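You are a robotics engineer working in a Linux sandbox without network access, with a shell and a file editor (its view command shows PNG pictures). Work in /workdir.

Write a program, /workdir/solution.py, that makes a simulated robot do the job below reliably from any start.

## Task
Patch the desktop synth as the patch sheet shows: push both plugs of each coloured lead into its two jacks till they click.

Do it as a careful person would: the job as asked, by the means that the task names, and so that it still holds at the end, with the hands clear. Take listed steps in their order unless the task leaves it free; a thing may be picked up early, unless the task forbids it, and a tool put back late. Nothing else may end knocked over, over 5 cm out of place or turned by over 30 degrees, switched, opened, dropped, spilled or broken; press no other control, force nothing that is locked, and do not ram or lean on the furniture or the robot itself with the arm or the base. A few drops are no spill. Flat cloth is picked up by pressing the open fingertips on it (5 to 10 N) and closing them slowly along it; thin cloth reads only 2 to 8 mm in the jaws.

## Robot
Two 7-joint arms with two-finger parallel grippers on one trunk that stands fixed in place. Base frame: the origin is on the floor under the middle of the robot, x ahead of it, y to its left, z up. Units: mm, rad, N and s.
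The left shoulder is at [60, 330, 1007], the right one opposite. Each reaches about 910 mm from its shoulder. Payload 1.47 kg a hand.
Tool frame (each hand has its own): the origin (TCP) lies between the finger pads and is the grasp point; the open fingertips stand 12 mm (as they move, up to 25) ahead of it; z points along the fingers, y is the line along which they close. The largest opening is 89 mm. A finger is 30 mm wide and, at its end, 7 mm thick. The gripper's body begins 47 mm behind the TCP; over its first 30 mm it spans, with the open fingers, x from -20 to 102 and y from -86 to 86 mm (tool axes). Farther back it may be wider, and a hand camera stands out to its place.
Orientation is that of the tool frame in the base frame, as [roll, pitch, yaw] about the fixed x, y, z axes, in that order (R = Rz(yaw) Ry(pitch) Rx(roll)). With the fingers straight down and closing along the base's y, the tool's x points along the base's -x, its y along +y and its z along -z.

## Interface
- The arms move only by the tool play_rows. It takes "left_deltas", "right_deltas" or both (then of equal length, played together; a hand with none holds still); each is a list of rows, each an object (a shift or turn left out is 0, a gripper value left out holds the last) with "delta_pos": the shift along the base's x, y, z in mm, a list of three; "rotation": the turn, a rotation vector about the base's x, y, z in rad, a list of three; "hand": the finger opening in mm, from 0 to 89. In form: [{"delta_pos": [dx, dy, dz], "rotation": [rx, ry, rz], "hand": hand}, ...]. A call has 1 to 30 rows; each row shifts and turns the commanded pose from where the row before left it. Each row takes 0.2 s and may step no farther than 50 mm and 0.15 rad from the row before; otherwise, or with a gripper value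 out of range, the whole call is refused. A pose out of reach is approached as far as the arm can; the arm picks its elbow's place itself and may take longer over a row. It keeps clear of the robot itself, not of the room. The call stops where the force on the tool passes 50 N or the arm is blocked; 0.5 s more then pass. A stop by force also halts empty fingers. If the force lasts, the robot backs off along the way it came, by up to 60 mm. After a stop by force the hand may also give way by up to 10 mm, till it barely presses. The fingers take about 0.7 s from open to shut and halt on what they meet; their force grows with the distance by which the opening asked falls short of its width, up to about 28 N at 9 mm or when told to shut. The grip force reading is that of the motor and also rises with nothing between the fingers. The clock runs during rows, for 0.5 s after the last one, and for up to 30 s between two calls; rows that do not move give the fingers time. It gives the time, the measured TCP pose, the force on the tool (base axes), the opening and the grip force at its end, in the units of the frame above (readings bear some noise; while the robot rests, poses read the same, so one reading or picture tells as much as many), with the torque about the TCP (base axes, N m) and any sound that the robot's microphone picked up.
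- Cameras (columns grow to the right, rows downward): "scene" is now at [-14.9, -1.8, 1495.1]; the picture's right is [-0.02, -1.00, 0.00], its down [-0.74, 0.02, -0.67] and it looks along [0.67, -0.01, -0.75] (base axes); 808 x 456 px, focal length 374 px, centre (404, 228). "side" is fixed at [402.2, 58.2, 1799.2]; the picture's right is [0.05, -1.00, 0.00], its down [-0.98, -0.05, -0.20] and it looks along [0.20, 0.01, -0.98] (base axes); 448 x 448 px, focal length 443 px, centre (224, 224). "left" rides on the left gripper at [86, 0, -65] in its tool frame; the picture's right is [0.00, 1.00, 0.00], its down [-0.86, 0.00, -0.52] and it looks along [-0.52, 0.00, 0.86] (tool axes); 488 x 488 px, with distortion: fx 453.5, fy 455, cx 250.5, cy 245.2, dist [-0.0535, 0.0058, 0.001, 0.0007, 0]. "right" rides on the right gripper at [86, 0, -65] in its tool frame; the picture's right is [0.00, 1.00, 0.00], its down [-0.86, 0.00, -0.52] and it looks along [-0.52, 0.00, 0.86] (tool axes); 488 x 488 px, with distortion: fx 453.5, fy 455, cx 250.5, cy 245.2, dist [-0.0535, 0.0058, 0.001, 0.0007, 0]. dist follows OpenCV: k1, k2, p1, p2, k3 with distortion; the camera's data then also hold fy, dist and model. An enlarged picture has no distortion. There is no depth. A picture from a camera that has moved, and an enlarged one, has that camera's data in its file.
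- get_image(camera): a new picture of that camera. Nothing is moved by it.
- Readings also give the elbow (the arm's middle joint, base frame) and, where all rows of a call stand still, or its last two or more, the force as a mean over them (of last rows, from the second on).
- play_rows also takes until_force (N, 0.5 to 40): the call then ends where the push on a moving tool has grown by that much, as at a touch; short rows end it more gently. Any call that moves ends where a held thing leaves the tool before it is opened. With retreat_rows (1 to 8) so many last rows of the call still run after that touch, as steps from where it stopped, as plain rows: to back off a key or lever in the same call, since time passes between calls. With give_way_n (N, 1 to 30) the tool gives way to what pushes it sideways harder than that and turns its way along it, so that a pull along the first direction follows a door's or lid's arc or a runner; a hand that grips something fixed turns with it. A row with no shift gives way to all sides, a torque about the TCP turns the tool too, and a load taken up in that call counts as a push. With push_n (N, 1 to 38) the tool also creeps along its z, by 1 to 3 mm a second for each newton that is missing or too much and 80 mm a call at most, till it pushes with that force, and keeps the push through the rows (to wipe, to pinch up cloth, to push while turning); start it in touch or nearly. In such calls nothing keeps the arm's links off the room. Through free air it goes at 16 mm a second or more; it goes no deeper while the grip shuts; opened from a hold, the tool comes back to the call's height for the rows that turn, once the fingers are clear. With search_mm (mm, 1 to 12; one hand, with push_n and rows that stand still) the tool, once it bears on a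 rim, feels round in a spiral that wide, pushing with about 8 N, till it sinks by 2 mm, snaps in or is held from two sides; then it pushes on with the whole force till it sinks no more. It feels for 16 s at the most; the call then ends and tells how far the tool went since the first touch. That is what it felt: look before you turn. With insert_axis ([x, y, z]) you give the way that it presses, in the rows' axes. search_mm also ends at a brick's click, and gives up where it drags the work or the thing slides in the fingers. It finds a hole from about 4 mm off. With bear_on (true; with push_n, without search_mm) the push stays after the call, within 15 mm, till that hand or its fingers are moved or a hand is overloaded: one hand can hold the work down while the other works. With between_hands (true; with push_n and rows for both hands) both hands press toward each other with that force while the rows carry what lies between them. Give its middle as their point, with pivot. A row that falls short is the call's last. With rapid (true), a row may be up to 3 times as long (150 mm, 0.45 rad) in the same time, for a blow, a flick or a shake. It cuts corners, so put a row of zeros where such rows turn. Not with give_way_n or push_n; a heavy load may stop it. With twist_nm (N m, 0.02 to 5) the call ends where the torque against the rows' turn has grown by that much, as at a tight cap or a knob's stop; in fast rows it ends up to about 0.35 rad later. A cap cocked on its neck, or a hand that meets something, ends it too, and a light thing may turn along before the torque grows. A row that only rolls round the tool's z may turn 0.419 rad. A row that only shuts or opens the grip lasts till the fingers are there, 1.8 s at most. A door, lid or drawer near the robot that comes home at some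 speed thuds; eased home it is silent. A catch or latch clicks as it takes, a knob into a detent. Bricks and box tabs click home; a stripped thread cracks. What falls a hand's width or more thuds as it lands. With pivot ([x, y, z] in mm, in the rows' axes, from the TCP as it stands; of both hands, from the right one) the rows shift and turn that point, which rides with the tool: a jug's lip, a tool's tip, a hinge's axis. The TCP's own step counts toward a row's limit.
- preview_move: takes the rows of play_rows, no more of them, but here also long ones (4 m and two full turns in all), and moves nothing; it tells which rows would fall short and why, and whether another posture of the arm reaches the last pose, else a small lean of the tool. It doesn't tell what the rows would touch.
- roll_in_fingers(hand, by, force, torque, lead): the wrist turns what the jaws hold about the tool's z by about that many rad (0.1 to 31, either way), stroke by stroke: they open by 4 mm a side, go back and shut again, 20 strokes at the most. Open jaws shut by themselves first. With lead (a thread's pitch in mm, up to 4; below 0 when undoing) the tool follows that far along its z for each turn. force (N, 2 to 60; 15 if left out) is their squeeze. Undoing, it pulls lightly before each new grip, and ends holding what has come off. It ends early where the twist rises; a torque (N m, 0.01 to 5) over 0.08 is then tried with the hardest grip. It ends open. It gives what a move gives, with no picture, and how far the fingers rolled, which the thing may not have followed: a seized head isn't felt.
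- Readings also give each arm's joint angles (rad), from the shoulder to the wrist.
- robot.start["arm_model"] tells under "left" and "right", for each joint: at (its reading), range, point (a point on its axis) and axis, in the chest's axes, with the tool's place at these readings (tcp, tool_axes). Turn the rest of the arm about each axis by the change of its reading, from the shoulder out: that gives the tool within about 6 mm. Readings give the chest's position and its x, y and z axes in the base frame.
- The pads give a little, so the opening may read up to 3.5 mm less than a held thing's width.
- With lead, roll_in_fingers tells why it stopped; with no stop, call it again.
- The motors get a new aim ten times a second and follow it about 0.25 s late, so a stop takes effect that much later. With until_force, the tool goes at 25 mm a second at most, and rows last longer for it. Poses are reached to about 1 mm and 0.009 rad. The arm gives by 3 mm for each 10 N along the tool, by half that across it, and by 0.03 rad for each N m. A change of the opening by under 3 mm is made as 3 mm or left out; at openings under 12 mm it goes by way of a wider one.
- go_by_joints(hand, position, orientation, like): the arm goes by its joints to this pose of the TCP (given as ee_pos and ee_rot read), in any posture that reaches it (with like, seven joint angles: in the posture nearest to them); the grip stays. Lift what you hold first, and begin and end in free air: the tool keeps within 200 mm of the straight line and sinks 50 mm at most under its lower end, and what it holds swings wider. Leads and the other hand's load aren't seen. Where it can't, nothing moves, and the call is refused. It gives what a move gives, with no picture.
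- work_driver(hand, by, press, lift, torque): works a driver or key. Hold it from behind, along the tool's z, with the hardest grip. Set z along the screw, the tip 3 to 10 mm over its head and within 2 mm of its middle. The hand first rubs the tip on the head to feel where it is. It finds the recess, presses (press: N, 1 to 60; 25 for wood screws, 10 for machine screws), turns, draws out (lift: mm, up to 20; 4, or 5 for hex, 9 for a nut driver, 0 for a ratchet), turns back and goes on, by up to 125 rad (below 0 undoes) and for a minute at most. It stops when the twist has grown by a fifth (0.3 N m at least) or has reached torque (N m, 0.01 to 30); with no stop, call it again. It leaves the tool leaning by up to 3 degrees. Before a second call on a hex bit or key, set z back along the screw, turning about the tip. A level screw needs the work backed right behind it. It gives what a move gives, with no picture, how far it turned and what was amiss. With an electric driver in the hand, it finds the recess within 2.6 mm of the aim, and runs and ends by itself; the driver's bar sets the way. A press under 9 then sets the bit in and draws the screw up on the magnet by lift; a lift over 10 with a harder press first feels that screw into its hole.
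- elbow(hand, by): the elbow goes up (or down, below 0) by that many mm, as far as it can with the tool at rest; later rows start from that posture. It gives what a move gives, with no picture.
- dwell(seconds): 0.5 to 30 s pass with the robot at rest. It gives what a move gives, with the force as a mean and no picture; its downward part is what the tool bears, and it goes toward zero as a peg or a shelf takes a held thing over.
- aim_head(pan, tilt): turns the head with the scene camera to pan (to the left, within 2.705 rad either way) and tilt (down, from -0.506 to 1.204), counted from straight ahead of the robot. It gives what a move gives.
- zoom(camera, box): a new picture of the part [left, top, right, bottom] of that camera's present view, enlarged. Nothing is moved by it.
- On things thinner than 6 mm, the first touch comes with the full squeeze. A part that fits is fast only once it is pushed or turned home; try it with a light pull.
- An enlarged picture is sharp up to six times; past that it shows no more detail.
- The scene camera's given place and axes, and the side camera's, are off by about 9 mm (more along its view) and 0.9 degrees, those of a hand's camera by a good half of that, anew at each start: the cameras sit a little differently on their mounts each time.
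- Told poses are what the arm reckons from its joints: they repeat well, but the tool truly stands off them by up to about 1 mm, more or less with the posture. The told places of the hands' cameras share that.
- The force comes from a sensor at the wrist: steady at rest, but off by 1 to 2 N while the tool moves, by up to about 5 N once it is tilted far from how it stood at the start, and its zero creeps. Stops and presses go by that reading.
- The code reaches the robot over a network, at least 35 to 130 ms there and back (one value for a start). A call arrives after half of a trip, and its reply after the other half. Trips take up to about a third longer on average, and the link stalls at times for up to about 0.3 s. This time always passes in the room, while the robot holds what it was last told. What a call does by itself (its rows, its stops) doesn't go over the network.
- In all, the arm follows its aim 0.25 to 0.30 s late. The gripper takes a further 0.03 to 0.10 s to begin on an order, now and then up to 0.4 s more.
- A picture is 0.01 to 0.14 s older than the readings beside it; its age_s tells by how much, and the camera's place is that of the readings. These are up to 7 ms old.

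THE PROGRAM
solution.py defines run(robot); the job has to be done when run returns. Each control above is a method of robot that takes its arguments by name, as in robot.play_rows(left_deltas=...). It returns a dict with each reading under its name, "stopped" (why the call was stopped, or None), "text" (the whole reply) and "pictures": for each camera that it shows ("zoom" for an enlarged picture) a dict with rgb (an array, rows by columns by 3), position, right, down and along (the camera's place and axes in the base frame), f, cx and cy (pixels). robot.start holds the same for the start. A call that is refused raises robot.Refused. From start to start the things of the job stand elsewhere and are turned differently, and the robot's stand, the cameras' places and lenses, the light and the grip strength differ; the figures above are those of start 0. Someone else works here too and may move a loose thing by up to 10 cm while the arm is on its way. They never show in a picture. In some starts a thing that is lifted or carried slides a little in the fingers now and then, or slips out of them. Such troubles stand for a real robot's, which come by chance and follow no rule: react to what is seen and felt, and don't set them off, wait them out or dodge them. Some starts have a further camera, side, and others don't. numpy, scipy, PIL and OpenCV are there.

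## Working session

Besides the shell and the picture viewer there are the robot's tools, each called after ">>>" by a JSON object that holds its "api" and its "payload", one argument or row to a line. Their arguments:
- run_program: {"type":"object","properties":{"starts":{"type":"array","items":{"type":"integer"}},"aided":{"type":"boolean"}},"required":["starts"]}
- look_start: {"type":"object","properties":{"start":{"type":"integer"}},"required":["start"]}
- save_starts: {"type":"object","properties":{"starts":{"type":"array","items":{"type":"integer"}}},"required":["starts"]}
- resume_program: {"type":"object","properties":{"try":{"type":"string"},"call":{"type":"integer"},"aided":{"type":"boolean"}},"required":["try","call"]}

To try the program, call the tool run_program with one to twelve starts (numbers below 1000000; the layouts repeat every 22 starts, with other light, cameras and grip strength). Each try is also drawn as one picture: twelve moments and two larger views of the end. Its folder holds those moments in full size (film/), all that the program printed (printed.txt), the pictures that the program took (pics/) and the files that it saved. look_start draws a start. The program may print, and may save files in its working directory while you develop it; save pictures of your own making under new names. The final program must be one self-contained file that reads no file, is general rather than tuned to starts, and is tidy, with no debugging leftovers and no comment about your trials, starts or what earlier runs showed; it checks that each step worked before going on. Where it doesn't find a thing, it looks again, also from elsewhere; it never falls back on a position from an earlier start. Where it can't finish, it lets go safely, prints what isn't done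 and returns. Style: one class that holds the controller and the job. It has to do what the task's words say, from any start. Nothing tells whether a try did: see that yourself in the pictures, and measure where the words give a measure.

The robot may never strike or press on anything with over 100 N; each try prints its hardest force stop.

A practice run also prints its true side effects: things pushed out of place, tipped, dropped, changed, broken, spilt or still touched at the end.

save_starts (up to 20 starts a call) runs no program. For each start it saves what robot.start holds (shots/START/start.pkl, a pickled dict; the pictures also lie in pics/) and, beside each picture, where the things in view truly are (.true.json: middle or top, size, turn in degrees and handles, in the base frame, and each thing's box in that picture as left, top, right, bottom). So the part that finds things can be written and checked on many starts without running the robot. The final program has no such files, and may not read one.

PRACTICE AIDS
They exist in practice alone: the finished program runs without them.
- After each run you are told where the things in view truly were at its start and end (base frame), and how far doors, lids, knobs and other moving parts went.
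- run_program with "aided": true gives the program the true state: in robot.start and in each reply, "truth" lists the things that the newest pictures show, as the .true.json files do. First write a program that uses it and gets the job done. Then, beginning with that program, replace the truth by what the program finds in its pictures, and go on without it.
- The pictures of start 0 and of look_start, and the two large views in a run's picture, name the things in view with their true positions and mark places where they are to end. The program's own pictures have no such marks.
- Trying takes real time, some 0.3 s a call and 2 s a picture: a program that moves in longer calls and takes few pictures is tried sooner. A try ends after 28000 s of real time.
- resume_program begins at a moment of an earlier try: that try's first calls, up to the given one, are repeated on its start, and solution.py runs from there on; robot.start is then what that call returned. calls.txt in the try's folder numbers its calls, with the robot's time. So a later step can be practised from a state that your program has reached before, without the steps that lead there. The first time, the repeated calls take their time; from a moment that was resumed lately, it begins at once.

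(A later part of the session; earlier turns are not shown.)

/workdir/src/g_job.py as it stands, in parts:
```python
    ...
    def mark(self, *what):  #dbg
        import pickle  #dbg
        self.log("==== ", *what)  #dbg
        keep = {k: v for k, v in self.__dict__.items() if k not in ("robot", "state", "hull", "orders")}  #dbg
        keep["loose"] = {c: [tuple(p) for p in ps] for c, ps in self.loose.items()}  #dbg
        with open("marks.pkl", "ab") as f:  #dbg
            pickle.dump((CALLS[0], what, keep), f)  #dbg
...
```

```bash
cd /workdir && sed -i 's/("robot", "state", "hull", "orders")/("robot", "state", "hull", "orders", "mishaps")/' src/g_job.py && ./build.sh && grep -n '"mishaps"' solution.py && cat src/a_head.py && cat src/z_run.py
```

```text
1855:        keep = {k: v for k, v in self.__dict__.items() if k not in ("robot", "state", "hull", "orders", "mishaps")}  #dbg
"""Patches the desktop synth as its patch sheet shows."""
import itertools
from collections import namedtuple

import cv2
import numpy as np
from scipy.optimize import least_squares
from scipy.spatial.distance import cdist
from scipy.spatial.transform import Rotation

UP = np.array([0.0, 0.0, 1.0])
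HANDS = ("left", "right")

# Hue range (degrees) and range of saturation of each lead.
COLOURS = {
    "red": (-9, 10, 0.66, 1.01), "orange": (14, 40, 0.66, 1.01), "yellow": (42, 68, 0.48, 1.01),
    "green": (100, 160, 0.33, 1.01), "blue": (198, 238, 0.45, 1.01), "purple": (250, 294, 0.38, 1.01),
    "pink": (-54, -3, 0.22, 0.66),
}

# The synth in its own axes (mm): right, away and up from the middle of its front row.
PITCH, ROW_GAP, SYNTH_HEIGHT = 42.0, 50.0, 58.0
JACKS = np.array([[(k % 8 - 3.5) * PITCH, k // 8 * ROW_GAP, 0.0] for k in range(16)])

# A plug (mm). Its place is its shoulder, where the pin leaves the barrel; its axis points along the pin.
RADIUS, BARREL, CONE, PIN = 7.0, 30.0, 10.0, 30.0
Plug = namedtuple("Plug", "shoulder axis")

# The hand in its own axes (mm).
FINGER_TIP, FINGER_HALF, WRIST, OPEN, AJAR = 25.0, 15.0, 247.0, 89.0, 24.0
CAMERA_EYE = np.array([86.0, 0.0, -65.0])
CAMERA_AXES = np.column_stack([[0, 1, 0], [-0.8567, 0, -0.5158], [-0.5158, 0, 0.8567]])

# How far off a hand camera usually sits (shift, turn) and the readings of joints 2 to 6 are.
FAULT_SIZES = np.repeat([3.0, 0.008, 0.002], [3, 3, 5])

# A stop on the arm's way: the tool's pose and the joint angles for it.
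Stop = namedtuple("Stop", "position rotation joints")

# A way to take a plug: the tool's pose, the side it comes from, the plug in the tool's axes and the opening.
Grasp = namedtuple("Grasp", "position rotation side held opening")
POOR = 6.0  # grasps that cost this much are a last resort


def unit(v):
    v = np.asarray(v, float)
    return v / np.linalg.norm(v, axis=-1, keepdims=True)


def frame(z, x):
    """The rotation with this z axis and its x axis as near to x as can be."""
    z = unit(z)
    x = unit(x - z * np.dot(x, z))
    return np.column_stack([x, np.cross(z, x), z])


def turn(vector):
    return cv2.Rodrigues(np.asarray(vector, float))[0]


def turn_between(start, end):
    return Rotation.from_matrix(end @ start.T).as_rotvec()


def middle_of(plug):
    """The middle of a plug's barrel."""
    return plug.shoulder - plug.axis * BARREL / 2


def softened(errors):
    """Errors with the large ones scaled down, so that strays do not sway a fit."""
    return errors / (1 + errors * errors) ** 0.25


def heading(angle):
    return np.array([np.cos(angle), np.sin(angle), 0.0])


def synth_axes(yaw):
    return np.column_stack([heading(yaw - np.pi / 2), heading(yaw), UP])


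def project(view, points):
    """Pixels and depths of points in a picture."""
    local = (np.asarray(points, float) - view["eye"]) @ view["axes"]
    depth = np.maximum(local[..., 2], 1e-3)
    x, y = local[..., 0] / depth, local[..., 1] / depth
    k1, k2, p1, p2, k3 = view["dist"]
    r2 = np.minimum(x * x + y * y, 2.0)
    gain = 1 + r2 * (k1 + r2 * (k2 + r2 * k3))
    x, y = x * gain + 2 * p1 * x * y + p2 * (r2 + 2 * x * x), y * gain + p1 * (r2 + 2 * y * y) + 2 * p2 * x * y
    return np.stack([view["cx"] + view["f"] * x, view["cy"] + view["fy"] * y], -1), depth


def sample(image, pixels, outside=0.0):
    """The values of a one-channel image at an array of pixels."""
    flat = np.clip(pixels, -1e4, 1e4).astype(np.float32).reshape(-1, 2)
    padded = np.resize(flat, (len(flat) // 512 + 1, 512, 2))
    values = cv2.remap(image, padded, None, cv2.INTER_LINEAR, borderValue=outside)
    return values.ravel()[:len(flat)].reshape(pixels.shape[:-1])


def plane_grid(origin, axes, across, along, step):
    a, b = np.meshgrid(np.arange(across[0], across[1] + step / 2, step), np.arange(along[0], along[1] + step / 2, step))
    return origin + a[..., None] * axes[:, 0] + b[..., None] * axes[:, 1]


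class Setback(Exception):
    """A step did not work out and has to be tried anew."""


class Patcher:
    """Drives the robot and does the job: each lead goes to its front jack first, then to its back jack."""

    def __init__(self, robot):
        self.robot = robot
        self.mishaps = (Setback, robot.Refused, ValueError)
        self.state = robot.start
        self.models = robot.start["arm_model"]
        self.pan, self.tilt = robot.start["head pan, tilt"]
        self.faults = {hand: np.zeros(len(FAULT_SIZES)) for hand in HANDS}
        self.orders = {hand: self.reading(hand) for hand in HANDS}
        self.hull = self.tool_hull()
        self.hand = None          # the arm at work; the other one is parked
        self.held = None          # the plug in its fingers, in the tool's axes
        self.synth = None         # [x, y, z, yaw] of the synth's front row
        self.synth_by_hand = {}   # the same as each arm measures it
        self.free_width = (-300.0, 300.0)
        self.patch = {}
        self.loose = {}           # for each colour its loose plugs as last seen
        self.missed = []          # where the fingers lately failed to take a plug
        self.laid = []            # where plugs have been put down for the jack at hand
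        self.seated = set()       # the jacks with a plug in them
        self.proud = set()        # those of them whose plug is not all the way home
        self.stuck = set()        # those whose plug did not click under a full push
        self.target = None        # the jack that is being worked on
        self.clicks = 0
        self.sweeps = 0


def run(robot):
    robot = Counted(robot)  #dbg
    Patcher(robot).run()
CALLS = [0]  #dbg
class Counted:  #dbg
    def __init__(self, robot): self.r, self.start, self.Refused = robot, robot.start, robot.Refused  #dbg
    def __getattr__(self, name):  #dbg
        def call(**k):  #dbg
            CALLS[0] += 1  #dbg
            return getattr(self.r, name)(**k)  #dbg
        return call  #dbg
```

```bash
cd /workdir && cat src/f_act.py
```

```text
    # ---- taking a plug ----

    def observe(self, colour, centre):
        """Looks at a place from three sides or more; the loose plugs of this colour there, and the views."""
        views, plugs = [], []
        for ahead, aside in ((24, 14), (6, -14), (30, -16), (10, 18)):
            view = self.look(centre, 235, ahead, aside, others=views)
            if view is None:
                continue
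            for earlier in views:
                found = self.find_plugs([earlier, view], colour, centre, 105)
                self.log("found", colour, [(round(float(s), 2), self.local(p.shoulder).round(1), p.axis) for s, p in found])  #dbg
                plugs += [plug for score, plug in found if score > 0.74]
            views.append(view)
            barren = len(views) > 1 and all(self.mask(seen, colour).sum() < 400 for seen in views)
            if barren or (plugs and len(views) > 2):
                break
        plugs = self.confirmed(views, colour, plugs)
        self.widen(plugs)
        return plugs, views

    def pinch(self, position, rotation, side):
        """Feels its way to a grasp pose from this side and shuts the fingers."""
        self.move(position + side * 14, rotation, step=15)
        on_table = (position + self.hull[:8] @ rotation.T)[:, 2].min() < self.table + 3
        if not self.move(position - UP * 3 * on_table, step=2.5, until_force=3):
            self.shift(side * 1.2)
        short = (self.pose()[0] - position) @ side
        self.log("touch", short, self.force())  #dbg
        if short > 4:
            self.shift(side * 45)
            raise Setback("the fingers met something on their way")
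        self.grip(0)

    def take(self, colour, plug, grasp, views):
        """Closes the fingers on a plug, after a last look from close by."""
        self.travel(grasp.position + grasp.side * 45, grasp.rotation, opening=grasp.opening)
        close = self.picture()
        seen = self.fit_resting(views + [close], colour, plug)[1]
        near = self.likeness(close, colour, middle_of(seen), seen.axis)
        self.log("close", near, seen.shoulder - plug.shoulder, seen.axis - plug.axis)  #dbg
        self.missed.append(grasp.position)
        if near < 0.15 or np.linalg.norm(seen.shoulder - plug.shoulder) > 4:
            raise Setback("the plug is no longer where it was")
        spin = turn(np.cross(plug.axis, seen.axis) * UP)
        position, rotation = middle_of(seen) + spin @ (grasp.position - middle_of(plug)), spin @ grasp.rotation
        self.pinch(position, rotation, grasp.side)
        position, rotation = self.pose()
        self.held = Plug((seen.shoulder - position) @ rotation * [1, 0, 1], unit(seen.axis @ rotation * [1, 0, 1]))
        self.log("grip", self.width(), self.held.shoulder, np.degrees(np.arctan2(self.held.axis[0], self.held.axis[2])), self.contact(self.held))  #dbg
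        if not self.holds():
            self.let_go(grasp.side * 45)
            raise Setback("the fingers did not close on the plug alone")
        self.missed = []

    def holds(self):
        """Whether the opening fits the part of the plug that should be between the fingers."""
        least, most = (12.3, 15.6) if self.contact(self.held) > 4 else (1.5, 15.6)
        return least < self.width() < most

    def let_go(self, retreat):
        self.grip(AJAR)
        self.held = None
        self.shift(retreat, step=15)

    def held_plug(self):
        position, rotation = self.pose()
        return Plug(position + rotation @ self.held.shoulder, rotation @ self.held.axis)

    # ---- carrying ----

    def anchor(self, colour):
        """The jack in which one end of this lead is seated, or None."""
        return next((jack for jack in self.patch[colour] if jack in self.seated), None)

    def carry(self, waypoints, rotation, gently=False):
        """Leads the held plug's shoulder through waypoints while the tool turns to this rotation.

        Each waypoint comes with the share of the turn that is done by then.
        """
        hand = self.hand
        position, turned = self.aim()
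        first = self.posture(hand, self.within_reach(position, turned), turned)
        last = self.posture(hand, waypoints[-1][0] - rotation @ self.held.shoulder, rotation)
        if last is None:
            raise Setback("the end of the way is out of reach")
        first = self.joints(hand) if first is None else first
        start, done, path = position + turned @ self.held.shoulder, 0.0, []
        for point, share in waypoints:
            count = 1 + int(max(np.linalg.norm(point - start) / 30, (share - done) * abs(last - first).max() / 0.1))
            for t in np.linspace(0, 1, count + 1)[1:]:
                part = done + (share - done) * t
                now = turned if part == 0 else rotation if part == 1 else self.forward(hand, first + (last - first) * part)[1]
                path.append((self.within_reach(start + (point - start) * t - now @ self.held.shoulder, now), now))
            start, done = point, share
        self.log("carry room", min(self.room(*pose) for pose in path[2:]), len(path))  #dbg
        going = self.play(path, step=30, **({"until_force": 9} if gently else {}))
        if not self.holds():
            raise Setback("the plug slipped out of the fingers")
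        if not going:
            raise Setback("the lead caught on something")

    def lifted(self, side, height):
        """The waypoints that take the held plug off its place, up to this height and out from over the synth."""
        shoulder, axis = self.held_plug()
        over = self.clearances((shoulder + axis * PIN) * [1, 1, 0] + UP * (self.synth[2] - 5)) < 0
        clear = shoulder + (UP * 35 if over else side * 30)
        top = clear + UP * max(0, (max(height, self.synth[2] + 84) if over else height) - clear[2])
        u, _, w = self.local(top)
        return [(clear, 0.0), (top, 0.0)] + [(self.place([u, -70, w]), 0.0)] * int(over)

    def round_synth(self, side):
        """The waypoints that lift a whole lead and bring it round to the front of the synth."""
        waypoints = self.lifted(side, self.table + 225)
        u, v, w = self.local(waypoints[-1][0])
        if v > -110:
            waypoints.append((self.place([u - np.clip(u, -20, 20), -150, w]), 0.0))
        return waypoints

    def bring_lead(self, colour, jack, side, bearing):
        """Carries a whole lead to its front jack, and sets its other end down in front of the synth on the way.

        The plug leans toward the side of the back jack meanwhile, so that the cord hangs there and not under the plug.
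        """
        rotation = self.upright(self.held, jack, 0, bearing)[1]
        u = JACKS[jack][0]
        way = 1 if JACKS[self.patch[colour][1]][0] >= u else -1

        def staging(aside, pitch, roll):
            pitch = max(np.radians(pitch), np.arcsin(-rotation[2, 2]))
            leaning = frame(heading(bearing) - UP * np.tan(pitch), UP) @ turn(UP * np.radians(roll) * way)
            stops = [self.place([u + aside * way, v, w]) for v, w in ((-130, 167), (-120, 105))]
            strain = max(self.strain(self.hand, stop - leaning @ self.held.shoulder, leaning) for stop in stops)
            return strain + (70 - aside) / 25 + (pitch - 0.87) * 2 + (55 - roll) / 12, aside * way, stops, leaning

        asides = [aside for aside in (70, 45, 20, 0) if (u + aside * way) * way < 126]
        options = itertools.starmap(staging, itertools.product(asides or [0], (50, 65), (55, 35, 0)))
        _, aside, stops, leaning = min(options, key=lambda option: option[0])
        self.log("staging", _, aside, leaning[:, 2], leaning[:, 1])  #dbg
        self.carry(self.round_synth(side) + [(stop, 1.0) for stop in stops], leaning)
        self.carry([(self.place([u + aside / 2, -70, 70]), 0.6), (self.place([u + aside / 5, -35, 58]), 1.0),
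                    (self.place([u, 0, 50]), 1.0)], rotation)

    def bring_end(self, jack, side, bearing):
        """Carries the loose end of a lead whose other end is seated to its jack."""
        u, v, _ = JACKS[jack]
        waypoints = self.lifted(side, self.table + 85)
        halfway = (self.local(waypoints[-1][0])[0] + u) / 2
        waypoints += [(self.place(stop), 1.0) for stop in ([halfway, -65, 84], [u, v - 40, 84], [u, v, 72], [u, v, 50])]
        self.carry(waypoints, self.upright(self.held, jack, 0, bearing)[1], gently=True)

    def crowding(self, colour, plug):
        """How near to the other loose leads this plug and its cord would lie."""
        others = [self.spine(other, -130) for name, plugs in self.loose.items() if name != colour for other in plugs]
        return max([0] + [45 - cdist(self.spine(plug, -70), other).min() for other in others])

    def drag(self, colour, plug, grasp):
        """Draws a plug that the fingers cannot get round out into the open by its cord."""
        above = max(0, middle_of(plug)[2] - self.table - RADIUS)
        lift = UP * (50 if above > 40 else 12)

        def merit(offset):
            lying = Plug(plug.shoulder + offset - UP * above, unit(plug.axis * [1, 1, 1e-3]))
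            room = self.distances(self.spine(lying), self.solids()).min()
            beyond = max(0, -130 - self.local(self.spine(lying))[:, 1].min())
            return min(room, 60) - beyond - self.crowding(colour, lying) - 0.15 * np.linalg.norm(offset)

        offsets = [heading(self.synth[3] + angle) * length for angle in np.arange(8) * np.pi / 4 for length in (60, 110, 160)]
        offsets = [offset for offset in offsets if self.reaches(self.hand, grasp.position + lift + offset, grasp.rotation)
                   and all(self.room(grasp.position + lift + offset * t, grasp.rotation) > 0 for t in (0.25, 0.5, 0.75, 1))]
        self.missed.append(grasp.position)
        if not offsets:
            raise Setback("there is no room to draw the lead out")
        offset = max(offsets, key=merit)
        self.travel(grasp.position + grasp.side * 45, grasp.rotation, opening=grasp.opening)
        self.picture()  #dbg
        self.pinch(grasp.position, grasp.rotation, grasp.side)
        self.log("drag", self.width(), offset @ synth_axes(self.synth[3]), merit(offset))  #dbg
        caught = 1.5 < self.width() < 6
        if caught:
            start, rotation = self.aim()
            self.play([(start + lift, rotation), (start + lift + offset, rotation)], step=5, until_force=4)
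            self.shift(-UP * np.clip(self.room(*self.aim()) - 1, 1, lift[2] + above), step=5, until_force=3)
            self.loose[colour] = [Plug(plug.shoulder + offset - UP * above, plug.axis)]
        self.let_go(grasp.side * 45)
        if not caught:
            raise Setback("the fingers did not close on the cord")

    def rests(self, colour):
        """The (cost, plug) pairs for where the held plug may be put down in front of the synth; new places come first.

        A plug whose other end is seated leans on the synth or points away from that end, or its cord would turn it.
        """
        right, away, _ = synth_axes(self.synth[3]).T
        middle, present = JACKS[self.patch[colour][0]][0], self.held_plug().axis
        if self.anchor(colour) is None:
            options, spots = [], itertools.product((-70, -35, 0, 35, 70), (-105, -125), (-115, -90, 90, 115))
        else:
            options = [(abs(u) / 40 + out / 6, Plug(self.place([middle + u, -72 - out, -34]), unit(right * u / 90 - away - UP)))
                       for u in (0, -25, 25, -50, 50) for out in (0, 5)]
            spots = [(-u * np.sign(angle), v, angle) for u, v in ((95, -95), (115, -85), (95, -115)) for angle in (-90, 90)]
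        for u, v, angle in spots:
            axis = heading(self.synth[3] + np.radians(angle))
            plug = Plug(self.place([middle + u, v, RADIUS - SYNTH_HEIGHT]) + axis * BARREL / 2, axis)
            swing = np.arccos(np.clip(axis @ present, -1, 1))
            options.append((2 + 0.15 * self.crowding(colour, plug) + swing + abs(u) / 70, plug))
        options = [(cost + POOR * sum(np.linalg.norm(plug.shoulder - place) < 18 for place in self.laid), plug)
                   for cost, plug in options]
        return sorted(options, key=lambda option: option[0])

    def lay(self, colour, side, jack):
        """Puts the held plug down in front of the synth, where it can be taken for the jack."""
        tethered, right = self.anchor(colour) is not None, synth_axes(self.synth[3])[:, 0]
        for _, plug in self.rests(colour):
            position, rotation = self.holding(self.held, plug.shoulder, plug.axis, UP)
            position = position + UP * max(0, self.table + 1 - (position + self.hull @ rotation.T)[:, 2].min())
            shoulder = position + rotation @ self.held.shoulder
            if tethered:
                stops = [self.place([self.local(shoulder)[0], -100, 35])]
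            else:
                behind = shoulder - right * np.sign(plug.axis @ right) * 130
                stops = [behind + UP * 215, behind + UP * 150, shoulder + UP * 45]
            places = [position] + [self.within_reach(position + stop - shoulder, rotation) for stop in stops]
            if (self.room(position + UP * 6, rotation) > 4 and all(self.reaches(self.hand, at, rotation) for at in places)
                    and any(self.plan_insertion(hand, [plug], jack) for hand in HANDS)):
                break
        else:
            raise Setback("there is no place to put the plug down")
        self.log("lay at", self.local(plug.shoulder), plug.axis)  #dbg
        waypoints = self.lifted(side, self.table + 85) if tethered else self.round_synth(side)
        waypoints += [(stop, 1.0) for stop in stops]
        self.carry(waypoints + [(shoulder + UP * 12, 1.0)], rotation, gently=tethered)
        if not self.shift(-UP * 15, step=2.5, until_force=3):
            self.shift(UP * 1.2)
        self.let_go(UP * 50)
        self.loose[colour] = [plug]
        self.laid.append(plug.shoulder)

    # ---- plugging in ----

    def height(self):
        """How far the held plug's shoulder stands above the panel."""
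        return self.held_plug().shoulder[2] - self.synth[2]

    def touch_down(self, foot, rotation, lowest):
        """Lowers the held plug until its pin touches, at most to this height; foot is the hand's place for height 0."""
        self.move(foot + UP * lowest, rotation, step=2, until_force=3.5)
        if not self.holds():
            raise Setback("the plug slipped out of the fingers")
        return self.height()

    def gauge(self, jack, bearing, offset):
        """Touches the panel beside the jack with the pin, to learn how far the plug has slid in the fingers."""
        foot, rotation = self.upright(self.held, jack, 0, bearing)
        right, away, _ = synth_axes(self.synth[3]).T
        spots = sorted((foot + offset + way * 11 for way in (right, -right, -away)),
                       key=lambda spot: -min(self.room(spot + UP * 24, rotation), 6))
        slid = np.inf
        for spot in spots:
            self.move(spot + UP * 38, rotation, step=10)
            slid = min(slid, self.touch_down(spot, rotation, 22) - PIN)
            self.log("gauge", slid)  #dbg
            self.move(spot + UP * (39 + max(slid, 0)), step=10)
            if slid < 1.5:
                break
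        if abs(slid) > 5:
            raise Setback("the plug has shifted in the fingers")
        self.held = Plug(self.held.shoulder + self.held.axis * slid, self.held.axis)

    def sweep(self, jack, bearing, offset):
        """Pushes cords off the jack with the pin, outward all round, since one under the plug keeps it from seating."""
        foot, rotation = self.upright(self.held, jack, 0, bearing)
        middle = foot + offset + UP * (PIN + 2)
        self.move(middle + UP * 7, rotation, step=10)
        self.touch_down(foot + offset, rotation, PIN + 2)
        self.sweeps += 1
        for angle in self.synth[3] + (np.arange(6) + self.sweeps / 2) * np.pi / 3:
            length = next((n for n in (25, 20, 15) if self.room(middle + heading(angle) * n, rotation) > 2), 8)
            end = middle + heading(angle) * length
            if not self.play([(end, rotation), (end, rotation), (middle, rotation)], step=5, until_force=4):
                self.log("sweep stopped", round(np.degrees(angle - self.synth[3])) % 360, self.local(self.held_plug().shoulder) - JACKS[jack], self.force())  #dbg
                self.move(middle, rotation, step=8)

    def enter(self, jack, bearing, offset, rest):
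        """Dabs the pin where the hole is likeliest, until it drops in; near the hole it sinks a little.

        A tip that is far off along the fingers means that the plug has turned between the pads, so the hand turns too.
        """
        held, forth, left = self.held, heading(bearing), heading(bearing + np.pi / 2)
        level = self.upright(held, jack, 0, bearing)[1]
        ahead, aside = np.meshgrid(np.arange(-14, 14.1, 0.5), np.arange(-6, 6.1, 0.5))
        belief = np.exp(-(ahead / 2) ** 2 - (aside / 1.4) ** 2) + 0.03 * np.exp(-(ahead / 8) ** 2 - (aside / 3.2) ** 2)
        flats, above, jams = [], PIN + 3, 0
        for _ in range(24):
            chance = belief * np.exp(-np.var(flats, 0) * len(flats) / 0.5) if flats else belief
            cell = np.unravel_index(cv2.GaussianBlur(chance, (0, 0), 1.5).argmax(), chance.shape)
            for share in (1, 0.5, 0):
                turned = share * (ahead[cell] - np.clip(ahead[cell], -1.5, 1.5))
                self.held = self.swivelled(held, -turned * forth @ level)
                foot, rotation = self.upright(self.held, jack, 0, bearing)
                if self.room(foot + UP * 16, rotation) > 1 and self.reaches(self.hand, foot + UP * 16, rotation):
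                    break
            foot = foot + offset + (ahead[cell] - turned) * forth + aside[cell] * left
            self.move(foot + UP * above, rotation, step=8)
            height = self.touch_down(foot, rotation, 19)
            self.log("peck", ahead[cell], aside[cell], height, self.force() - rest, turned)  #dbg
            if 22 < height < 27:
                self.press(21, rest, 7)
            jams += self.height() < 25
            if self.height() < 22 or jams == 3:
                return
            above = max(height, PIN) + 4
            self.shift(UP * (above - self.height()), step=8)
            distance = np.hypot(ahead - ahead[cell], aside - aside[cell])
            belief = belief * np.clip(distance - 0.8, 0.02, 1)
            flats.append(min(height, PIN + 0.5) + np.clip(3.6 - distance, 0, 2.5))
        self.held = held
        raise Setback("the pin did not find the hole")

    def nudge(self, rise, rest, upright):
        """One short step up or down with a plug in its jack; rest is the force without load.

        The hand keeps the plug upright and yields to side loads, since they would jam the pin and shift the synth.
        """
        position, rotation = self.aim()
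        step = np.append(np.clip((self.force() - rest)[:2] * 0.3, -2, 2), rise)
        lean = turn_between(self.pose()[1], upright)
        going = self.play([(position + step, turn(lean * 0.5) @ rotation)], step=5)
        self.log("press", self.height(), self.force() - rest, self.width(), self.clicks)  #dbg
        return going

    def press(self, lowest, rest, most):
        """Pushes the held plug down, at most to this height and with about this force; True if it clicked."""
        upright, clicks = self.aim()[1], self.clicks
        for _ in range(30):
            push = (self.force() - rest)[2]
            if self.clicks > clicks or self.height() < lowest or push > most or not self.holds():
                break
            if not self.nudge(-np.clip(min(self.height() - lowest, (44 - push) / 3), 1.5, 3), rest, upright):
                break
        if self.clicks > clicks and (self.force() - rest)[2] < 30:
            self.nudge(-2.5, rest, upright)
        self.move(*self.pose(), step=6)
        return self.clicks > clicks

    def standing_grasp(self, shoulder, bearings, slants, gaps, depth):
        """A grasp on a plug that stands in its jack which leaves the hand room all the way down."""
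        drop = UP * (shoulder[2] - self.synth[2] + 2.5)
        for bearing, slant, gap in itertools.product(bearings, slants, gaps):
            grasp = self.grasp(Plug(shoulder, -UP), -heading(bearing), slant, gap, depth)
            home = grasp.position - drop
            if self.room(home, grasp.rotation) > 1 and self.reaches(self.hand, home, grasp.rotation):
                self.log("standing grasp", slant, gap)  #dbg
                return grasp, bearing
        raise Setback("there is no room to grip the plug in its jack")

    def push_home(self, grasp):
        """Shuts the fingers just above the barrel of a plug in its jack and pushes on it; True if it clicked."""
        for lift in (0, 5, 10):
            self.move(grasp.position + UP * lift, grasp.rotation, step=8)
            rest = self.force()
            self.grip(0)
            self.log("top grip", self.width())  #dbg
            if self.width() < 11.5:
                self.held = grasp.held
                return self.press(-8, rest, 42)
            self.grip(20)
        return False

    def approach(self, grasp):
        """Brings the open fingers round a plug that stands in its jack."""
        self.travel(grasp.position - grasp.rotation[:, 2] * 60, grasp.rotation, opening=AJAR)
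        for _ in range(2):
            if self.move(grasp.position, grasp.rotation, step=5, until_force=5):
                return
        self.leave()
        raise Setback("something is in the way of the fingers")

    def leave(self):
        """Lets go of a plug in its jack and backs out."""
        self.grip(AJAR)
        self.held = None
        self.withdraw(70)

    def insert(self, jack, bearing):
        """Sets the held plug into the jack below it and pushes until it clicks."""
        view = self.picture()
        numbers, places = self.find_jacks(view, self.synth, span=4.0)
        offsets = [place - self.place(JACKS[k]) for k, place in zip(numbers, places) if k not in self.seated]
        offset = np.median(offsets + [np.zeros(3)], 0)
        self.log("hover", numbers, offset @ synth_axes(self.synth[3]))  #dbg
        rest = self.force()
        self.gauge(jack, bearing, offset)
        self.sweep(jack, bearing, offset)
        self.picture()  #dbg
        self.enter(jack, bearing, offset, rest)
        self.seated.add(jack)
        self.proud.add(jack)
        self.stuck.discard(jack)
        try:
            position, rotation = self.pose()
            drops = np.arange(0, max(self.height(), 0) + 3.1, 0.5)
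            lowest = self.height() - max(drop for drop in drops if drop == 0 or self.room(position - UP * drop, rotation) > -0.5)
            clicked = self.press(lowest if lowest < -1 else max(lowest + 1.5, 12), rest, 15)
            if not clicked:
                slant = np.degrees(np.arccos(self.held.axis[2]))
                grasp, _ = self.standing_grasp(self.held_plug().shoulder, [bearing], (min(slant, 72), 60, 45), [BARREL - 0.5], 18)
                self.grip(20)
                clicked = self.push_home(grasp)
            if not clicked:
                self.stuck.add(jack)
                raise Setback("the plug did not click")
            self.proud.remove(jack)
        finally:
            self.leave()

    def finish(self, plug, jack):
        """Pushes home a plug that stands in its jack; if it is nearly down, the next inspection is to judge it."""
        bearings = self.bearing(self.hand, jack) + np.radians([0, -20, 20, -45, 45])
        grasp, _ = self.standing_grasp(plug.shoulder, bearings, (55, 65, 45), [BARREL - 0.5], 18)
        self.approach(grasp)
        clicked = self.push_home(grasp)
        if not clicked:
            self.stuck.add(jack)
        if clicked or plug.shoulder[2] - self.synth[2] < 4:
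            self.proud.remove(jack)
        self.leave()

    def unseat(self, colour, jack):
        """Takes it that the jack is empty."""
        self.seated.remove(jack)
        self.proud.discard(jack)
        self.loose[colour] = []

    def reseat(self, colour, plug, jack):
        """Draws out a plug that does not go home, and plugs it in anew; it stays in if the synth would come along."""
        bearings = self.bearing(self.hand, jack) + np.radians([0, -20, 20, -45, 45])
        grasp, bearing = self.standing_grasp(plug.shoulder, bearings, (60, 50, 42, 35, 70), (5, 9), 15)
        self.approach(grasp)
        rest = self.force()
        self.grip(0)
        self.held = grasp.held
        start = self.height()
        for _ in range(25):
            pull = (rest - self.force())[2]
            if self.height() > PIN + 4 and self.holds():
                self.unseat(colour, jack)
                self.shift(UP * (50 - self.height()), step=8)
                return self.insert(jack, bearing)
            if not self.holds() or pull > (30 if self.height() < start + 5 else 16):
                break
            self.nudge(3, rest, grasp.rotation)
        self.press(start, rest, 15)
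        self.stuck.discard(jack)
        self.leave()
        raise Setback("the plug does not come out")
```

```bash
cd /workdir && cat src/d_arm.py
```

```text
    # ---- the arm's kinematics and the room it has ----

    def forward(self, hand, joints):
        """The tool's position and rotation and the joints' points and axes at these angles."""
        model = self.models[hand]
        rotation, shift, points, axes = np.eye(3), np.array(self.state["chest position"], float), [], []
        for point, axis, angle in zip(np.array(model["point"]), unit(model["axis"]), joints - np.array(model["at"])):
            points.append(rotation @ point + shift)
            axes.append(rotation @ axis)
            rotation = rotation @ turn(axis * angle)
            shift = points[-1] - rotation @ point
        return rotation @ model["tcp"] + shift, rotation @ model["tool_axes"], np.array(points), np.array(axes)

    def shoulder(self, hand):
        return np.add(self.state["chest position"], self.models[hand]["point"][0])

    def ranges(self, hand):
        """The least and greatest joint angles to use: well within the limits, with the elbow bent."""
        low, high = np.array(self.models[hand]["range"]).T + [[0.27], [-0.27]]
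        low[3], high[3] = 0.72, 2.9
        return low, high

    def posture(self, hand, position, rotation):
        """Elbow-up joint angles for a tool pose, or None."""
        low, high = self.ranges(hand)
        wrist = position - rotation[:, 2] * WRIST - self.shoulder(hand)
        bearing = np.arctan2(wrist[1], wrist[0])
        if np.linalg.norm(wrist) > 720 or abs(bearing) > 1.7:
            return None
        pitch = np.arctan2(rotation[:, 2] @ heading(bearing), -rotation[2, 2])
        joints = np.array([bearing * self.models[hand]["axis"][0][2], 0.5, 0, 1.5, 0, 1.0 - pitch, 0])
        _, rest, _, axes = self.forward(hand, joints)
        joints[6] = np.arctan2(np.cross(rest[:, 0], rotation[:, 0]) @ axes[6], rest[:, 0] @ rotation[:, 0])
        for _ in range(40):
            joints = np.clip(joints, low, high)
            now, turned, points, axes = self.forward(hand, joints)
            error = np.append((position - now) / 300, turn_between(turned, rotation))
            if np.linalg.norm(error) < 2e-3:
                return joints if abs(joints[2]) < 0.9 else None
            slopes = np.vstack([np.cross(axes, now - points).T / 300, axes.T])
            weights = np.array([1, 1, 0.25, 1, 1, 1, 1]) * np.where((joints <= low) | (joints >= high), 0.05, 1)
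            change = weights * (slopes.T @ np.linalg.solve((slopes * weights) @ slopes.T + 1e-3 * np.eye(6), error))
            joints = joints + change * min(1, 0.3 / abs(change).max())
        return None

    @staticmethod
    def tool_hull():
        """Points on the hand with its fingers ajar; the first eight are the corners of the fingertips."""
        inner = AJAR / 2
        slices = [(FINGER_TIP, 15, inner + 7), (17, 15, inner + 13), (5, 15, inner + 13), (-10, 15, inner + 14),
                  (-22, 13, inner + 19), (-33, 12, 48), (-45, 12, 65), (-60, 12, 62), (-47, 20, 45), (-60, 25, 52),
                  (-80, 31, 52), (-110, 38, 52), (-150, 38, 46), (-175, 36, 52)]
        points = [(x, y, FINGER_TIP) for x in (-15, 15) for y in (-inner - 7, -inner, inner, inner + 7)]
        for z, half, width in slices[1:]:
            points += [(x, y, z) for x in (-half, half) for y in np.linspace(-width, width, 2 + int(width // 6))
                       if abs(y) >= inner or z < -20]
        points += [(x, y, z) for x, z in ((79, -81), (99, -68), (113, -90), (93, -102)) for y in (-14, 0, 14)]
        points += [(45 * np.cos(a), 45 * np.sin(a), z) for a in np.arange(8) * np.pi / 4 for z in (-210, -250)]
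        return np.array(points, float)

    def place(self, local):
        """Base-frame position of a point given in the synth's axes."""
        return self.synth[:3] + np.asarray(local, float) @ synth_axes(self.synth[3]).T

    def local(self, points):
        return (points - self.synth[:3]) @ synth_axes(self.synth[3])

    @property
    def table(self):
        return self.synth[2] - SYNTH_HEIGHT

    def solids(self):
        """Boxes (left, right, front, back, top) round the synth, its knobs and the plugs in its other jacks."""
        boxes = [(-196, 196, -37, 135, 2), (-162, 162, 91, 117, 21)]
        for u, v, _ in JACKS[sorted(self.seated - {self.target})]:
            boxes += [(u - 8, u + 8, v - 8, v + 8, 31), (u - 4, u + 4, v - 4, v + 4, 40)]
        return boxes

    def loops(self):
        """Boxes round the cords that rise from seated plugs; a lead with both ends in stands as a tall loop."""
        boxes = []
        for jacks in self.patch.values():
            across = [JACKS[jack][0] for jack in jacks if jack in self.seated]
            if len(across) == 2:
                boxes.append((min(across) - 20, max(across) + 20, -10, 90, 120))
            elif across:
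                boxes.append((across[0] - 30, across[0] + 30, -15, 30, 75))
        return boxes

    def distances(self, points, boxes):
        """Each point's distance from the nearest box, below 0 inside one."""
        u0, u1, v0, v1, top = np.array(boxes, float).T
        u, v, w = np.moveaxis(self.local(points)[..., None], -2, 0)
        gaps = np.stack([np.maximum(u0 - u, u - u1), np.maximum(v0 - v, v - v1), w - top])
        return (np.linalg.norm(np.maximum(gaps, 0), axis=0) + np.minimum(gaps.max(0), 0)).min(-1)

    def clearances(self, points, cords=False):
        """Each point's distance from the table, the synth, its plugs, the sheet and what may flank the table.

        With cords, the room that the loops of patched leads may take counts too.
        """
        far = 2000
        left, right = self.free_width
        boxes = self.solids() + [(-far, far, -far, far, -SYNTH_HEIGHT), (-260, 260, 150, far, 400),
                                 (-far, left, -260, far, 85), (right, far, -260, far, 85)]
        return self.distances(points, boxes + (self.loops() if cords else []))

    def room(self, position, rotation, cords=False):
        """The hand's clearance at a pose."""
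        return self.clearances(position + self.hull @ rotation.T, cords).min()

    def wrist_room(self, hand, joints):
        _, _, points, axes = self.forward(hand, joints)
        return self.clearances(points[5] + np.outer([-25, 0, 25], axes[5])).min() - 42

    def strain(self, hand, position, rotation):
        """How far the arm has to fold for a pose: 0 for an easy one, infinite for one out of reach."""
        joints = self.posture(hand, position, rotation)
        if joints is None or self.wrist_room(hand, joints) < 4:
            return np.inf
        return 10 * max(0, joints[3] - 2.35) + 5 * max(0, -0.85 - joints[5])

    def reaches(self, hand, position, rotation):
        return self.strain(hand, position, rotation) < np.inf

    # ---- moving ----

    def reading(self, hand):
        rotation = Rotation.from_euler("xyz", self.state[hand + "_ee_rot"]).as_matrix()
        return np.array(self.state[hand + "_ee_pos"], float), rotation

    def actual(self, hand, position, rotation):
        """Where the hand truly is when the arm, in about its present posture, reckons it at this pose."""
        spin, shift = self.sag(self.forward(hand, self.joints(hand))[2:], self.faults[hand])
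        return spin @ position + shift, spin @ rotation

    def reckoned(self, hand, joints, position, rotation):
        """The pose to ask of the arm, at about these angles, for the hand to get to this true pose."""
        spin, shift = self.sag(self.forward(hand, joints)[2:], self.faults[hand])
        return (position - shift) @ spin, spin.T @ rotation

    def pose(self):
        """Where the working hand is."""
        return self.actual(self.hand, *self.reading(self.hand))

    def aim(self):
        """Where the working hand has been sent."""
        return self.actual(self.hand, *self.orders[self.hand])

    def joints(self, hand):
        return np.array(self.state[hand + "_joint angles"], float)

    def force(self):
        return np.array(self.state[self.hand + "_wrist_force"], float)

    def width(self):
        return self.state[self.hand + "_width"]

    def note(self, reply):
        """Keeps a reply's readings and counts the clicks heard."""
        self.state = reply
        self.clicks += any(line.startswith("heard") and ("snap" in line or "click" in line)
                           for line in reply["text"].splitlines())

    def play(self, path, step=40.0, opening=None, **options):
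        """Moves through (position, rotation) poses; True if nothing stopped the hand on the way."""
        hand = self.hand
        (position, rotation), rows = self.orders[hand], []
        for pose in path:
            goal, turned = self.reckoned(hand, self.joints(hand), *pose)
            shift, spin = goal - position, turn_between(rotation, turned)
            count = int(max(1, np.ceil(np.linalg.norm(shift) / step), np.ceil(np.linalg.norm(spin) / 0.12)))
            rows += [{"delta_pos": (shift / count).tolist(), "rotation": (spin / count).tolist()} for _ in range(count)]
            position, rotation = goal, turned
        if opening is not None:
            rows[0]["hand"] = opening
        for first in range(0, len(rows), 30):
            self.note(self.robot.play_rows(**{hand + "_deltas": rows[first:first + 30]}, **options))
            self.trace(hand, position, len(rows), options)  #dbg
            if self.state["stopped"] or "out of reach" in self.state["text"]:
                self.orders[hand] = self.reading(hand)
                return False
        self.orders[hand] = position, rotation
        return True

    def move(self, position, rotation=None, **options):
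        return self.play([(position, self.aim()[1] if rotation is None else rotation)], **options)

    def shift(self, offset, **options):
        return self.move(self.aim()[0] + offset, **options)

    def grip(self, opening):
        self.note(self.robot.play_rows(**{self.hand + "_deltas": [{"hand": opening}]}))

    def between(self, first, last):
        """The tool poses on the way from one set of joint angles to another."""
        count = 3 + int(abs(last - first).max() / 0.15)
        return [self.forward(self.hand, first + (last - first) * t)[:2] for t in np.linspace(0, 1, count)]

    def stop_at(self, joints):
        return Stop(*self.forward(self.hand, joints)[:2], joints)

    def swing(self, stop, splits=2):
        """Goes to a stop by the joints; where that is refused, in halves, or at last by rows along the same way."""
        hand = self.hand
        position, rotation = self.reckoned(hand, stop.joints, stop.position, stop.rotation)
        orientation = Rotation.from_matrix(rotation).as_euler("xyz").tolist()
        try:
            self.note(self.robot.go_by_joints(hand=hand, position=position.tolist(), orientation=orientation,
                                              like=stop.joints.tolist()))
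            self.orders[hand] = position, rotation
            self.trace(hand, position, 0, "joints")  #dbg
        except self.robot.Refused:
            self.log("REFUSED", self.joints(hand), stop.joints)  #dbg
            if splits:
                self.swing(self.stop_at((self.joints(hand) + stop.joints) / 2), splits - 1)
                self.swing(stop, splits - 1)
            else:
                self.play(self.between(self.joints(hand), stop.joints)[1:-1] + [stop[:2]])
        if self.state["stopped"] or np.linalg.norm(self.pose()[0] - stop.position) > 8:
            self.orders[hand] = self.reading(hand)
            raise Setback(f"the {hand} arm was stopped on its way")

    def within_reach(self, position, rotation):
        """The position, drawn toward the shoulder or away from it as far as the arm needs."""
        inward = unit((self.shoulder(self.hand) - position) * [1, 1, 0])
        for back in (0, 10, 20, 35, 50, 70, -20, -40, -70):
            if self.posture(self.hand, position + inward * back, rotation) is not None:
                return position + inward * back
        return position

    def routes(self, position, rotation, wide):
        """Lists of stops that lead to a pose or to above it: the direct ones first, then those with a detour."""
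        ends = []
        for lift in (0, 40, 80, 130, 190):
            end = self.within_reach(position + UP * lift, rotation)
            joints = self.posture(self.hand, end, rotation)
            if joints is not None:
                ends.append(Stop(end, rotation, joints))
                yield ends[-1:]
        here, (share, bend) = self.joints(self.hand), (0.3, 0.7) if wide else (0.5, 0.35)
        for end in ends:
            for shoulder, elbow, wrist in itertools.product((-bend, 0), (0, -bend, bend), (0, -bend, bend)):
                bent = here + (end.joints - here) * share + [0, shoulder, 0, elbow, 0, wrist, 0]
                yield [self.stop_at(np.clip(bent, *self.ranges(self.hand))), end]
            yield [self.parking(), end]

    def way(self, position, rotation, wide=False):
        """The first route from here to a pose that leaves ample room, or else the roomiest: (room, stops)."""
        here, best = self.joints(self.hand), (-np.inf, [])
        ample = min(25, self.room(*self.stop_at(here)[:2], cords=True) - 3)
        for stops in self.routes(position, rotation, wide):
            postures = [here] + [stop.joints for stop in stops]
            room = min(self.room(*pose, cords=True) for leg in zip(postures, postures[1:]) for pose in self.between(*leg))
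            best = max(best, (room, stops), key=lambda route: route[0])
            if room > ample:
                break
        return best

    def withdraw(self, least=0):
        """Backs the hand out from among the cords, along its fingers and at least this far, dodging any that it hooks."""
        start, rotation = self.aim()
        way, hull, loops = unit(UP * 0.15 - rotation[:, 2]), self.hull @ rotation.T, self.loops()

        def clear(place):
            return np.linalg.norm(place - start) >= least and (not loops or self.distances(place + hull, loops).min() > 28)

        for dodge in np.array([(0, 0, 0), (-10, 0, 0), (0, 14, 0), (0, -14, 0), (-25, 0, 0), (25, 0, 0), (0, 0, 0)]):
            line = self.aim()[0] + np.arange(0, 300, 5)[:, None] * way
            end = next(filter(clear, line), line[-1])
            if clear(line[0]) or self.move(end, rotation, step=5, until_force=4):
                return
            here = self.pose()[0]
            self.log("leave stopped", (here - start) @ rotation, self.force(), bool(self.state["stopped"]))  #dbg
            if not self.state["stopped"]:
                way = unit(way + UP * 0.5)
                continue
            slack = here + unit(start - here + 1e-6) * min(12, np.linalg.norm(start - here))
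            self.move(slack, step=6)
            if self.room(slack + rotation @ dodge, rotation) > 2:
                self.move(slack + rotation @ dodge, step=5, until_force=4)
        raise Setback("the hand is caught in a cord")

    def travel(self, position, rotation, opening=None):
        """Takes the empty hand to a pose in free air, over whatever lies between."""
        self.withdraw()
        room, stops = self.way(position, rotation)
        for _ in range(4):
            here, turned = self.aim()
            higher = self.within_reach(here + UP * 45, turned)
            if room > (12 if self.room(here, turned, cords=True) > 35 else 25) or self.posture(self.hand, higher, turned) is None:
                break
            risen = self.move(higher)
            room, stops = self.way(position, rotation)
            if not risen:
                break
        if room < 3:
            room, stops = max((room, stops), self.way(position, rotation, wide=True), key=lambda route: route[0])
        if room < 25 or len(stops) > 1: self.log("detour", room, len(stops))  #dbg
        if room < -5:
            raise Setback("there is no free way for the arm")
        for stop in stops:
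            self.swing(stop)
        if (opening is not None and abs(opening - self.width()) > 3) or np.linalg.norm(stops[-1].position - position) > 1:
            if not self.play([(position, rotation)] * 3, opening=opening):
                raise Setback("the hand was stopped on its way down")

    def parking(self):
        """Where the working arm is out of the way and out of the head camera's sight."""
        bearing = self.pan + (0.6 if self.hand == "left" else -0.6)
        position, rotation = self.shoulder(self.hand) + heading(bearing) * 370 + UP * 90, frame(-UP, heading(bearing))
        return Stop(position, rotation, self.posture(self.hand, position, rotation))

    def use(self, hand):
        """Makes this the arm at work (None for neither) and parks the other one."""
        if self.hand not in (None, hand):
            self.travel(*self.parking()[:2])
        self.hand = hand
        if hand is not None:
            if hand not in self.synth_by_hand:
                self.calibrate()
            self.synth = self.synth_by_hand[hand]

    # ---- looking ----

    def picture(self):
        """A picture from the working hand's camera, once the arm has come to rest."""
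        self.note(self.robot.dwell(seconds=0.5))
        view = self.develop(self.robot.get_image(camera=self.hand)["pictures"][self.hand])
        view["told"] = view["eye"], view["axes"], self.forward(self.hand, self.joints(self.hand))[2:]
        return self.corrected(view, self.faults[self.hand])

    def head_picture(self, points=None):
        """A picture from the head camera, enlarged to these points if there are any."""
        view = self.develop(self.robot.get_image(camera="scene")["pictures"]["scene"])
        if points is None:
            return view
        pixels, size = project(view, points)[0], np.array(view["grey"].shape[::-1])
        corner = np.clip(pixels.min(0), 0, size - 40)
        box = np.append(corner, np.clip(pixels.max(0), corner + 40, size))
        return self.develop(self.robot.zoom(camera="scene", box=box.astype(int).tolist())["pictures"]["zoom"])

    def viewpoint(self, target, distance, ahead, aside, twist=0.0, others=()):
        """A reachable tool pose from which the camera sees target, slanted by about these angles (degrees).

        Its line of sight differs clearly from those of the other views.
        """
        reach = target - self.shoulder(self.hand)
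        bearing = np.arctan2(reach[1], reach[0]) + np.radians(twist)
        changes = itertools.product((0, 12, 24, 36, -12, -24, -36, -48), (0, -15, 15), (0, 50, 100))
        for more, across, farther in sorted(changes, key=lambda change: np.abs(change) @ [1, 1.4, 0.27]):
            slant = np.tan(np.radians([min(ahead + more, 58), aside + across]))
            along = unit(slant[0] * heading(bearing) + slant[1] * heading(bearing + np.pi / 2) - UP)
            if any(along @ view["axes"][:, 2] > np.cos(np.radians(14)) for view in others):
                continue
            rotation = frame(along, heading(bearing - np.pi / 2)) @ CAMERA_AXES.T
            rotation = frame(rotation[:, 2], rotation[:, 0])
            position = target - along * (distance + farther) - rotation @ CAMERA_EYE
            off_trunk = np.linalg.norm((position - rotation[:, 2] * WRIST - self.state["chest position"])[:2]) > 335
            if off_trunk and self.room(position, rotation, cords=True) > 35 and self.strain(self.hand, position, rotation) < 3.5:
                return position, rotation
        return None

    def look(self, target, *station, others=()):
        """A picture of target from a viewpoint, or None if the arm gets to none."""
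        pose = self.viewpoint(target, *station, others=others)
        if pose is None:
            return None
        try:
            self.travel(*pose, opening=OPEN)
        except Setback:
            self.log("SETBACK in look")  #dbg
            return None
        return self.picture()

    def calibrate(self):
        """Measures the synth's pose with the working arm, and the faults of that arm and its camera along with it."""
        hand = self.hand
        for ahead in (25, 10, 40):
            view = self.look(self.place([0, 35, 0]), 420, ahead, 0)
            score, pose = self.refine_panel(view, self.synth, 32) if view else (0, None)
            if score > 0.6:
                break
        else:
            raise Setback(f"the {hand} camera does not see the synth")
        self.synth, sightings, misfit = pose, [], np.inf
        stations = [None, (0, 280, 20, 0, 0), (-70, 230, 15, 15, 30), (-60, 210, 43, 0, 0), (60, 210, 43, 0, 0),
                    (70, 230, 15, -15, -30), (0, 240, 30, -20, 0), (0, 240, 30, 20, 0)]
        for station in stations:
            view = view if station is None else self.look(self.place([station[0], 20, 0]), *station[1:])
            numbers, places = self.find_jacks(view, self.synth) if view else ([], None)
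            empty = [k for k, jack in enumerate(numbers) if jack not in self.seated]
            if len(empty) >= 3:
                sightings.append((view, np.take(numbers, empty), project(view, places[empty])[0]))
                if len(sightings) > 1:
                    self.synth, self.faults[hand], misfit = self.adjust(sightings, self.synth, self.faults[hand])
                self.log("jacks", len(numbers), self.synth, self.faults[hand] / FAULT_SIZES, misfit)  #dbg
        if len(sightings) < 3 or misfit > 1:
            self.faults[hand] = np.zeros(len(FAULT_SIZES))
            raise Setback(f"the {hand} camera does not make out the jacks")
        for other, known in self.synth_by_hand.items():
            if np.linalg.norm((known - self.synth) * [1, 1, 0, 150]) > 12:
                self.synth_by_hand[other] = self.synth
        self.synth_by_hand[hand] = self.synth

    def displace(self, change):
        """Takes it that the synth has been moved by this much."""
        self.synth_by_hand = {hand: known + change for hand, known in self.synth_by_hand.items()}
        self.synth = self.synth_by_hand[self.hand]

    def sight_synth(self):
        """A picture of the synth from the working hand and its rough pose in it; the head helps if it is not found."""
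        for ahead in (20, 8, 32):
            view = self.look(self.place([0, 35, 0]), 400, ahead, 0)
            if view is not None:
                pose, (z, yaw) = self.synth, self.synth[2:]
                stayed = self.match_panel(view, pose[:3], 3, [z], [yaw], 3.0)[0]
                score, rough = self.match_panel(view, pose[:3], 120, [z], yaw + np.radians(np.arange(-30, 31, 2)), 3.0)
                self.log("sight", stayed, score)  #dbg
                if score > 0.55:
                    return view, self.refine_panel(view, rough, 0)[1] if score > stayed + 0.08 else pose
            if ahead == 8:
                hand = self.hand
                self.use(None)
                seen = self.find_synth()
                self.use(hand)
                self.displace((seen - self.synth) * [1, 1, 0, 1])
        raise Setback(f"the {self.hand} camera does not see the synth")

    def follow_synth(self):
        """Looks whether the synth has been moved; the jacks that are seen empty."""
        view, pose = self.sight_synth()
        numbers, places = self.find_jacks(view, pose)
        empty = np.array([k not in self.seated for k in numbers], bool)

        def misfit(change):
            jacks = pose[:3] + np.append(change[:2], 0) + JACKS[numbers] @ synth_axes(pose[3] + change[2] / 150).T
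            return np.append((jacks - places)[empty, :2].ravel(), change * [0.05, 0.05, 0.2])

        change = least_squares(misfit, np.zeros(3), loss="soft_l1", f_scale=0.4).x
        change = pose + [change[0], change[1], 0, change[2] / 150] - self.synth
        self.log("follow", numbers, change * [1, 1, 1, 150])  #dbg
        if np.linalg.norm(change * [1, 1, 0, 150]) > 0.9:
            self.displace(change)
        return numbers

    def find_synth(self):
        """The synth's pose as the head camera finds it, turning the head if need be."""
        for offset in (0, 0.3, -0.3, 0.7, -0.7):
            self.note(self.robot.aim_head(pan=self.pan + offset, tilt=self.tilt))
            score, pose = self.find_panel(self.head_picture())
            if score > 0.6:
                corners = np.array([(u, v, 0) for u in (-260, 260) for v in (-90, 190)])
                score, pose = self.refine_panel(self.head_picture(pose[:3] + corners @ synth_axes(pose[3]).T), pose, 40)
                self.log("synth", score, pose)  #dbg
                if score > 0.7:
                    return pose
        raise Setback("the synth was not found")

    def find_patch(self):
        """Reads the sheet with the head camera, or else with a hand's."""
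        patch = self.read_sheet(self.head_picture(self.place([(u, 200, w) for u in (-260, 260) for w in (20, 340)])), self.synth)
        for aside in (0, 70, -70):
            if patch is None:
                self.use(self.nearer_hand(self.synth[:3]))
                sight = unit(self.place([0, 200, 170]) - self.place([aside, -150, 330]))
                rotation = frame(sight, synth_axes(self.synth[3])[:, 0]) @ CAMERA_AXES.T
                self.travel(self.place([aside, -150, 330]) - rotation @ CAMERA_EYE, frame(rotation[:, 2], rotation[:, 0]), OPEN)
                patch = self.read_sheet(self.picture(), self.synth)
        if patch is None:
            raise Setback("the patch sheet could not be read")
        self.patch = patch
        self.log("patch", patch)  #dbg

    def survey(self, colours):
        """Notes roughly where these leads' plugs lie, as the head camera sees them; the order in which to take them.

        Leads in front of the synth come first, but not from under the plugs of another one.
        """
        height = RADIUS - SYNTH_HEIGHT
        view = self.head_picture(self.place([(u, v, height) for u in (-470, 470) for v in (-220, 220)]))
        points = plane_grid(self.place([0, 0, height]), synth_axes(self.synth[3]), (-460, 460), (-230, 210), 2.0).reshape(-1, 3)
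        box = self.place([(u, v, w) for u in (-203, 203) for v in (-40, 250) for w in (4, -SYNTH_HEIGHT)])
        directions = np.array([heading(angle) for angle in np.arange(36) * np.pi / 18])
        for colour in colours:
            cv2.fillConvexPoly(self.mask(view, colour), cv2.convexHull(project(view, box)[0].astype(np.int32)), 0)
            guesses = self.guess_plugs([view], colour, points, directions)
            plugs = [plug for score, plug in guesses if score > 0.72]
            pairs = [pair for pair in itertools.combinations(plugs, 2) if np.linalg.norm(pair[0].shoulder - pair[1].shoulder) < 60]
            self.loose[colour] = list(pairs[0]) if pairs else plugs[:2]
            self.log("survey", colour, [(round(float(s), 2), self.local(p.shoulder).round()) for s, p in guesses[:4]])  #dbg
            if pairs:
                self.widen(pairs[0])

        def rank(colour):
            cord = points[sample(self.mask(view, colour), project(view, points)[0]) > 0.5]
            others = [self.spine(plug) for name, plugs in self.loose.items() if name != colour for plug in plugs]
            pinned = len(cord) and any(cdist(other, cord).min() < 4 for other in others)
            places = [self.local(plug.shoulder) for plug in self.loose[colour]]
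            return np.mean([v + abs(u) / 3 for u, v, _ in places] or [500]) + 120 * pinned

        self.log("ranks", {colour: round(rank(colour)) for colour in colours})  #dbg
        return sorted(colours, key=rank)

    def widen(self, plugs):
        """Where plugs lie, the table is free of furniture."""
        across = [self.local(middle_of(plug))[0] for plug in plugs]
        self.free_width = (min([self.free_width[0]] + [u - 48 for u in across]),
                           max([self.free_width[1]] + [u + 48 for u in across]))

    def nearer_hand(self, point):
        return min(HANDS, key=lambda hand: np.linalg.norm(point - self.shoulder(hand)))
```

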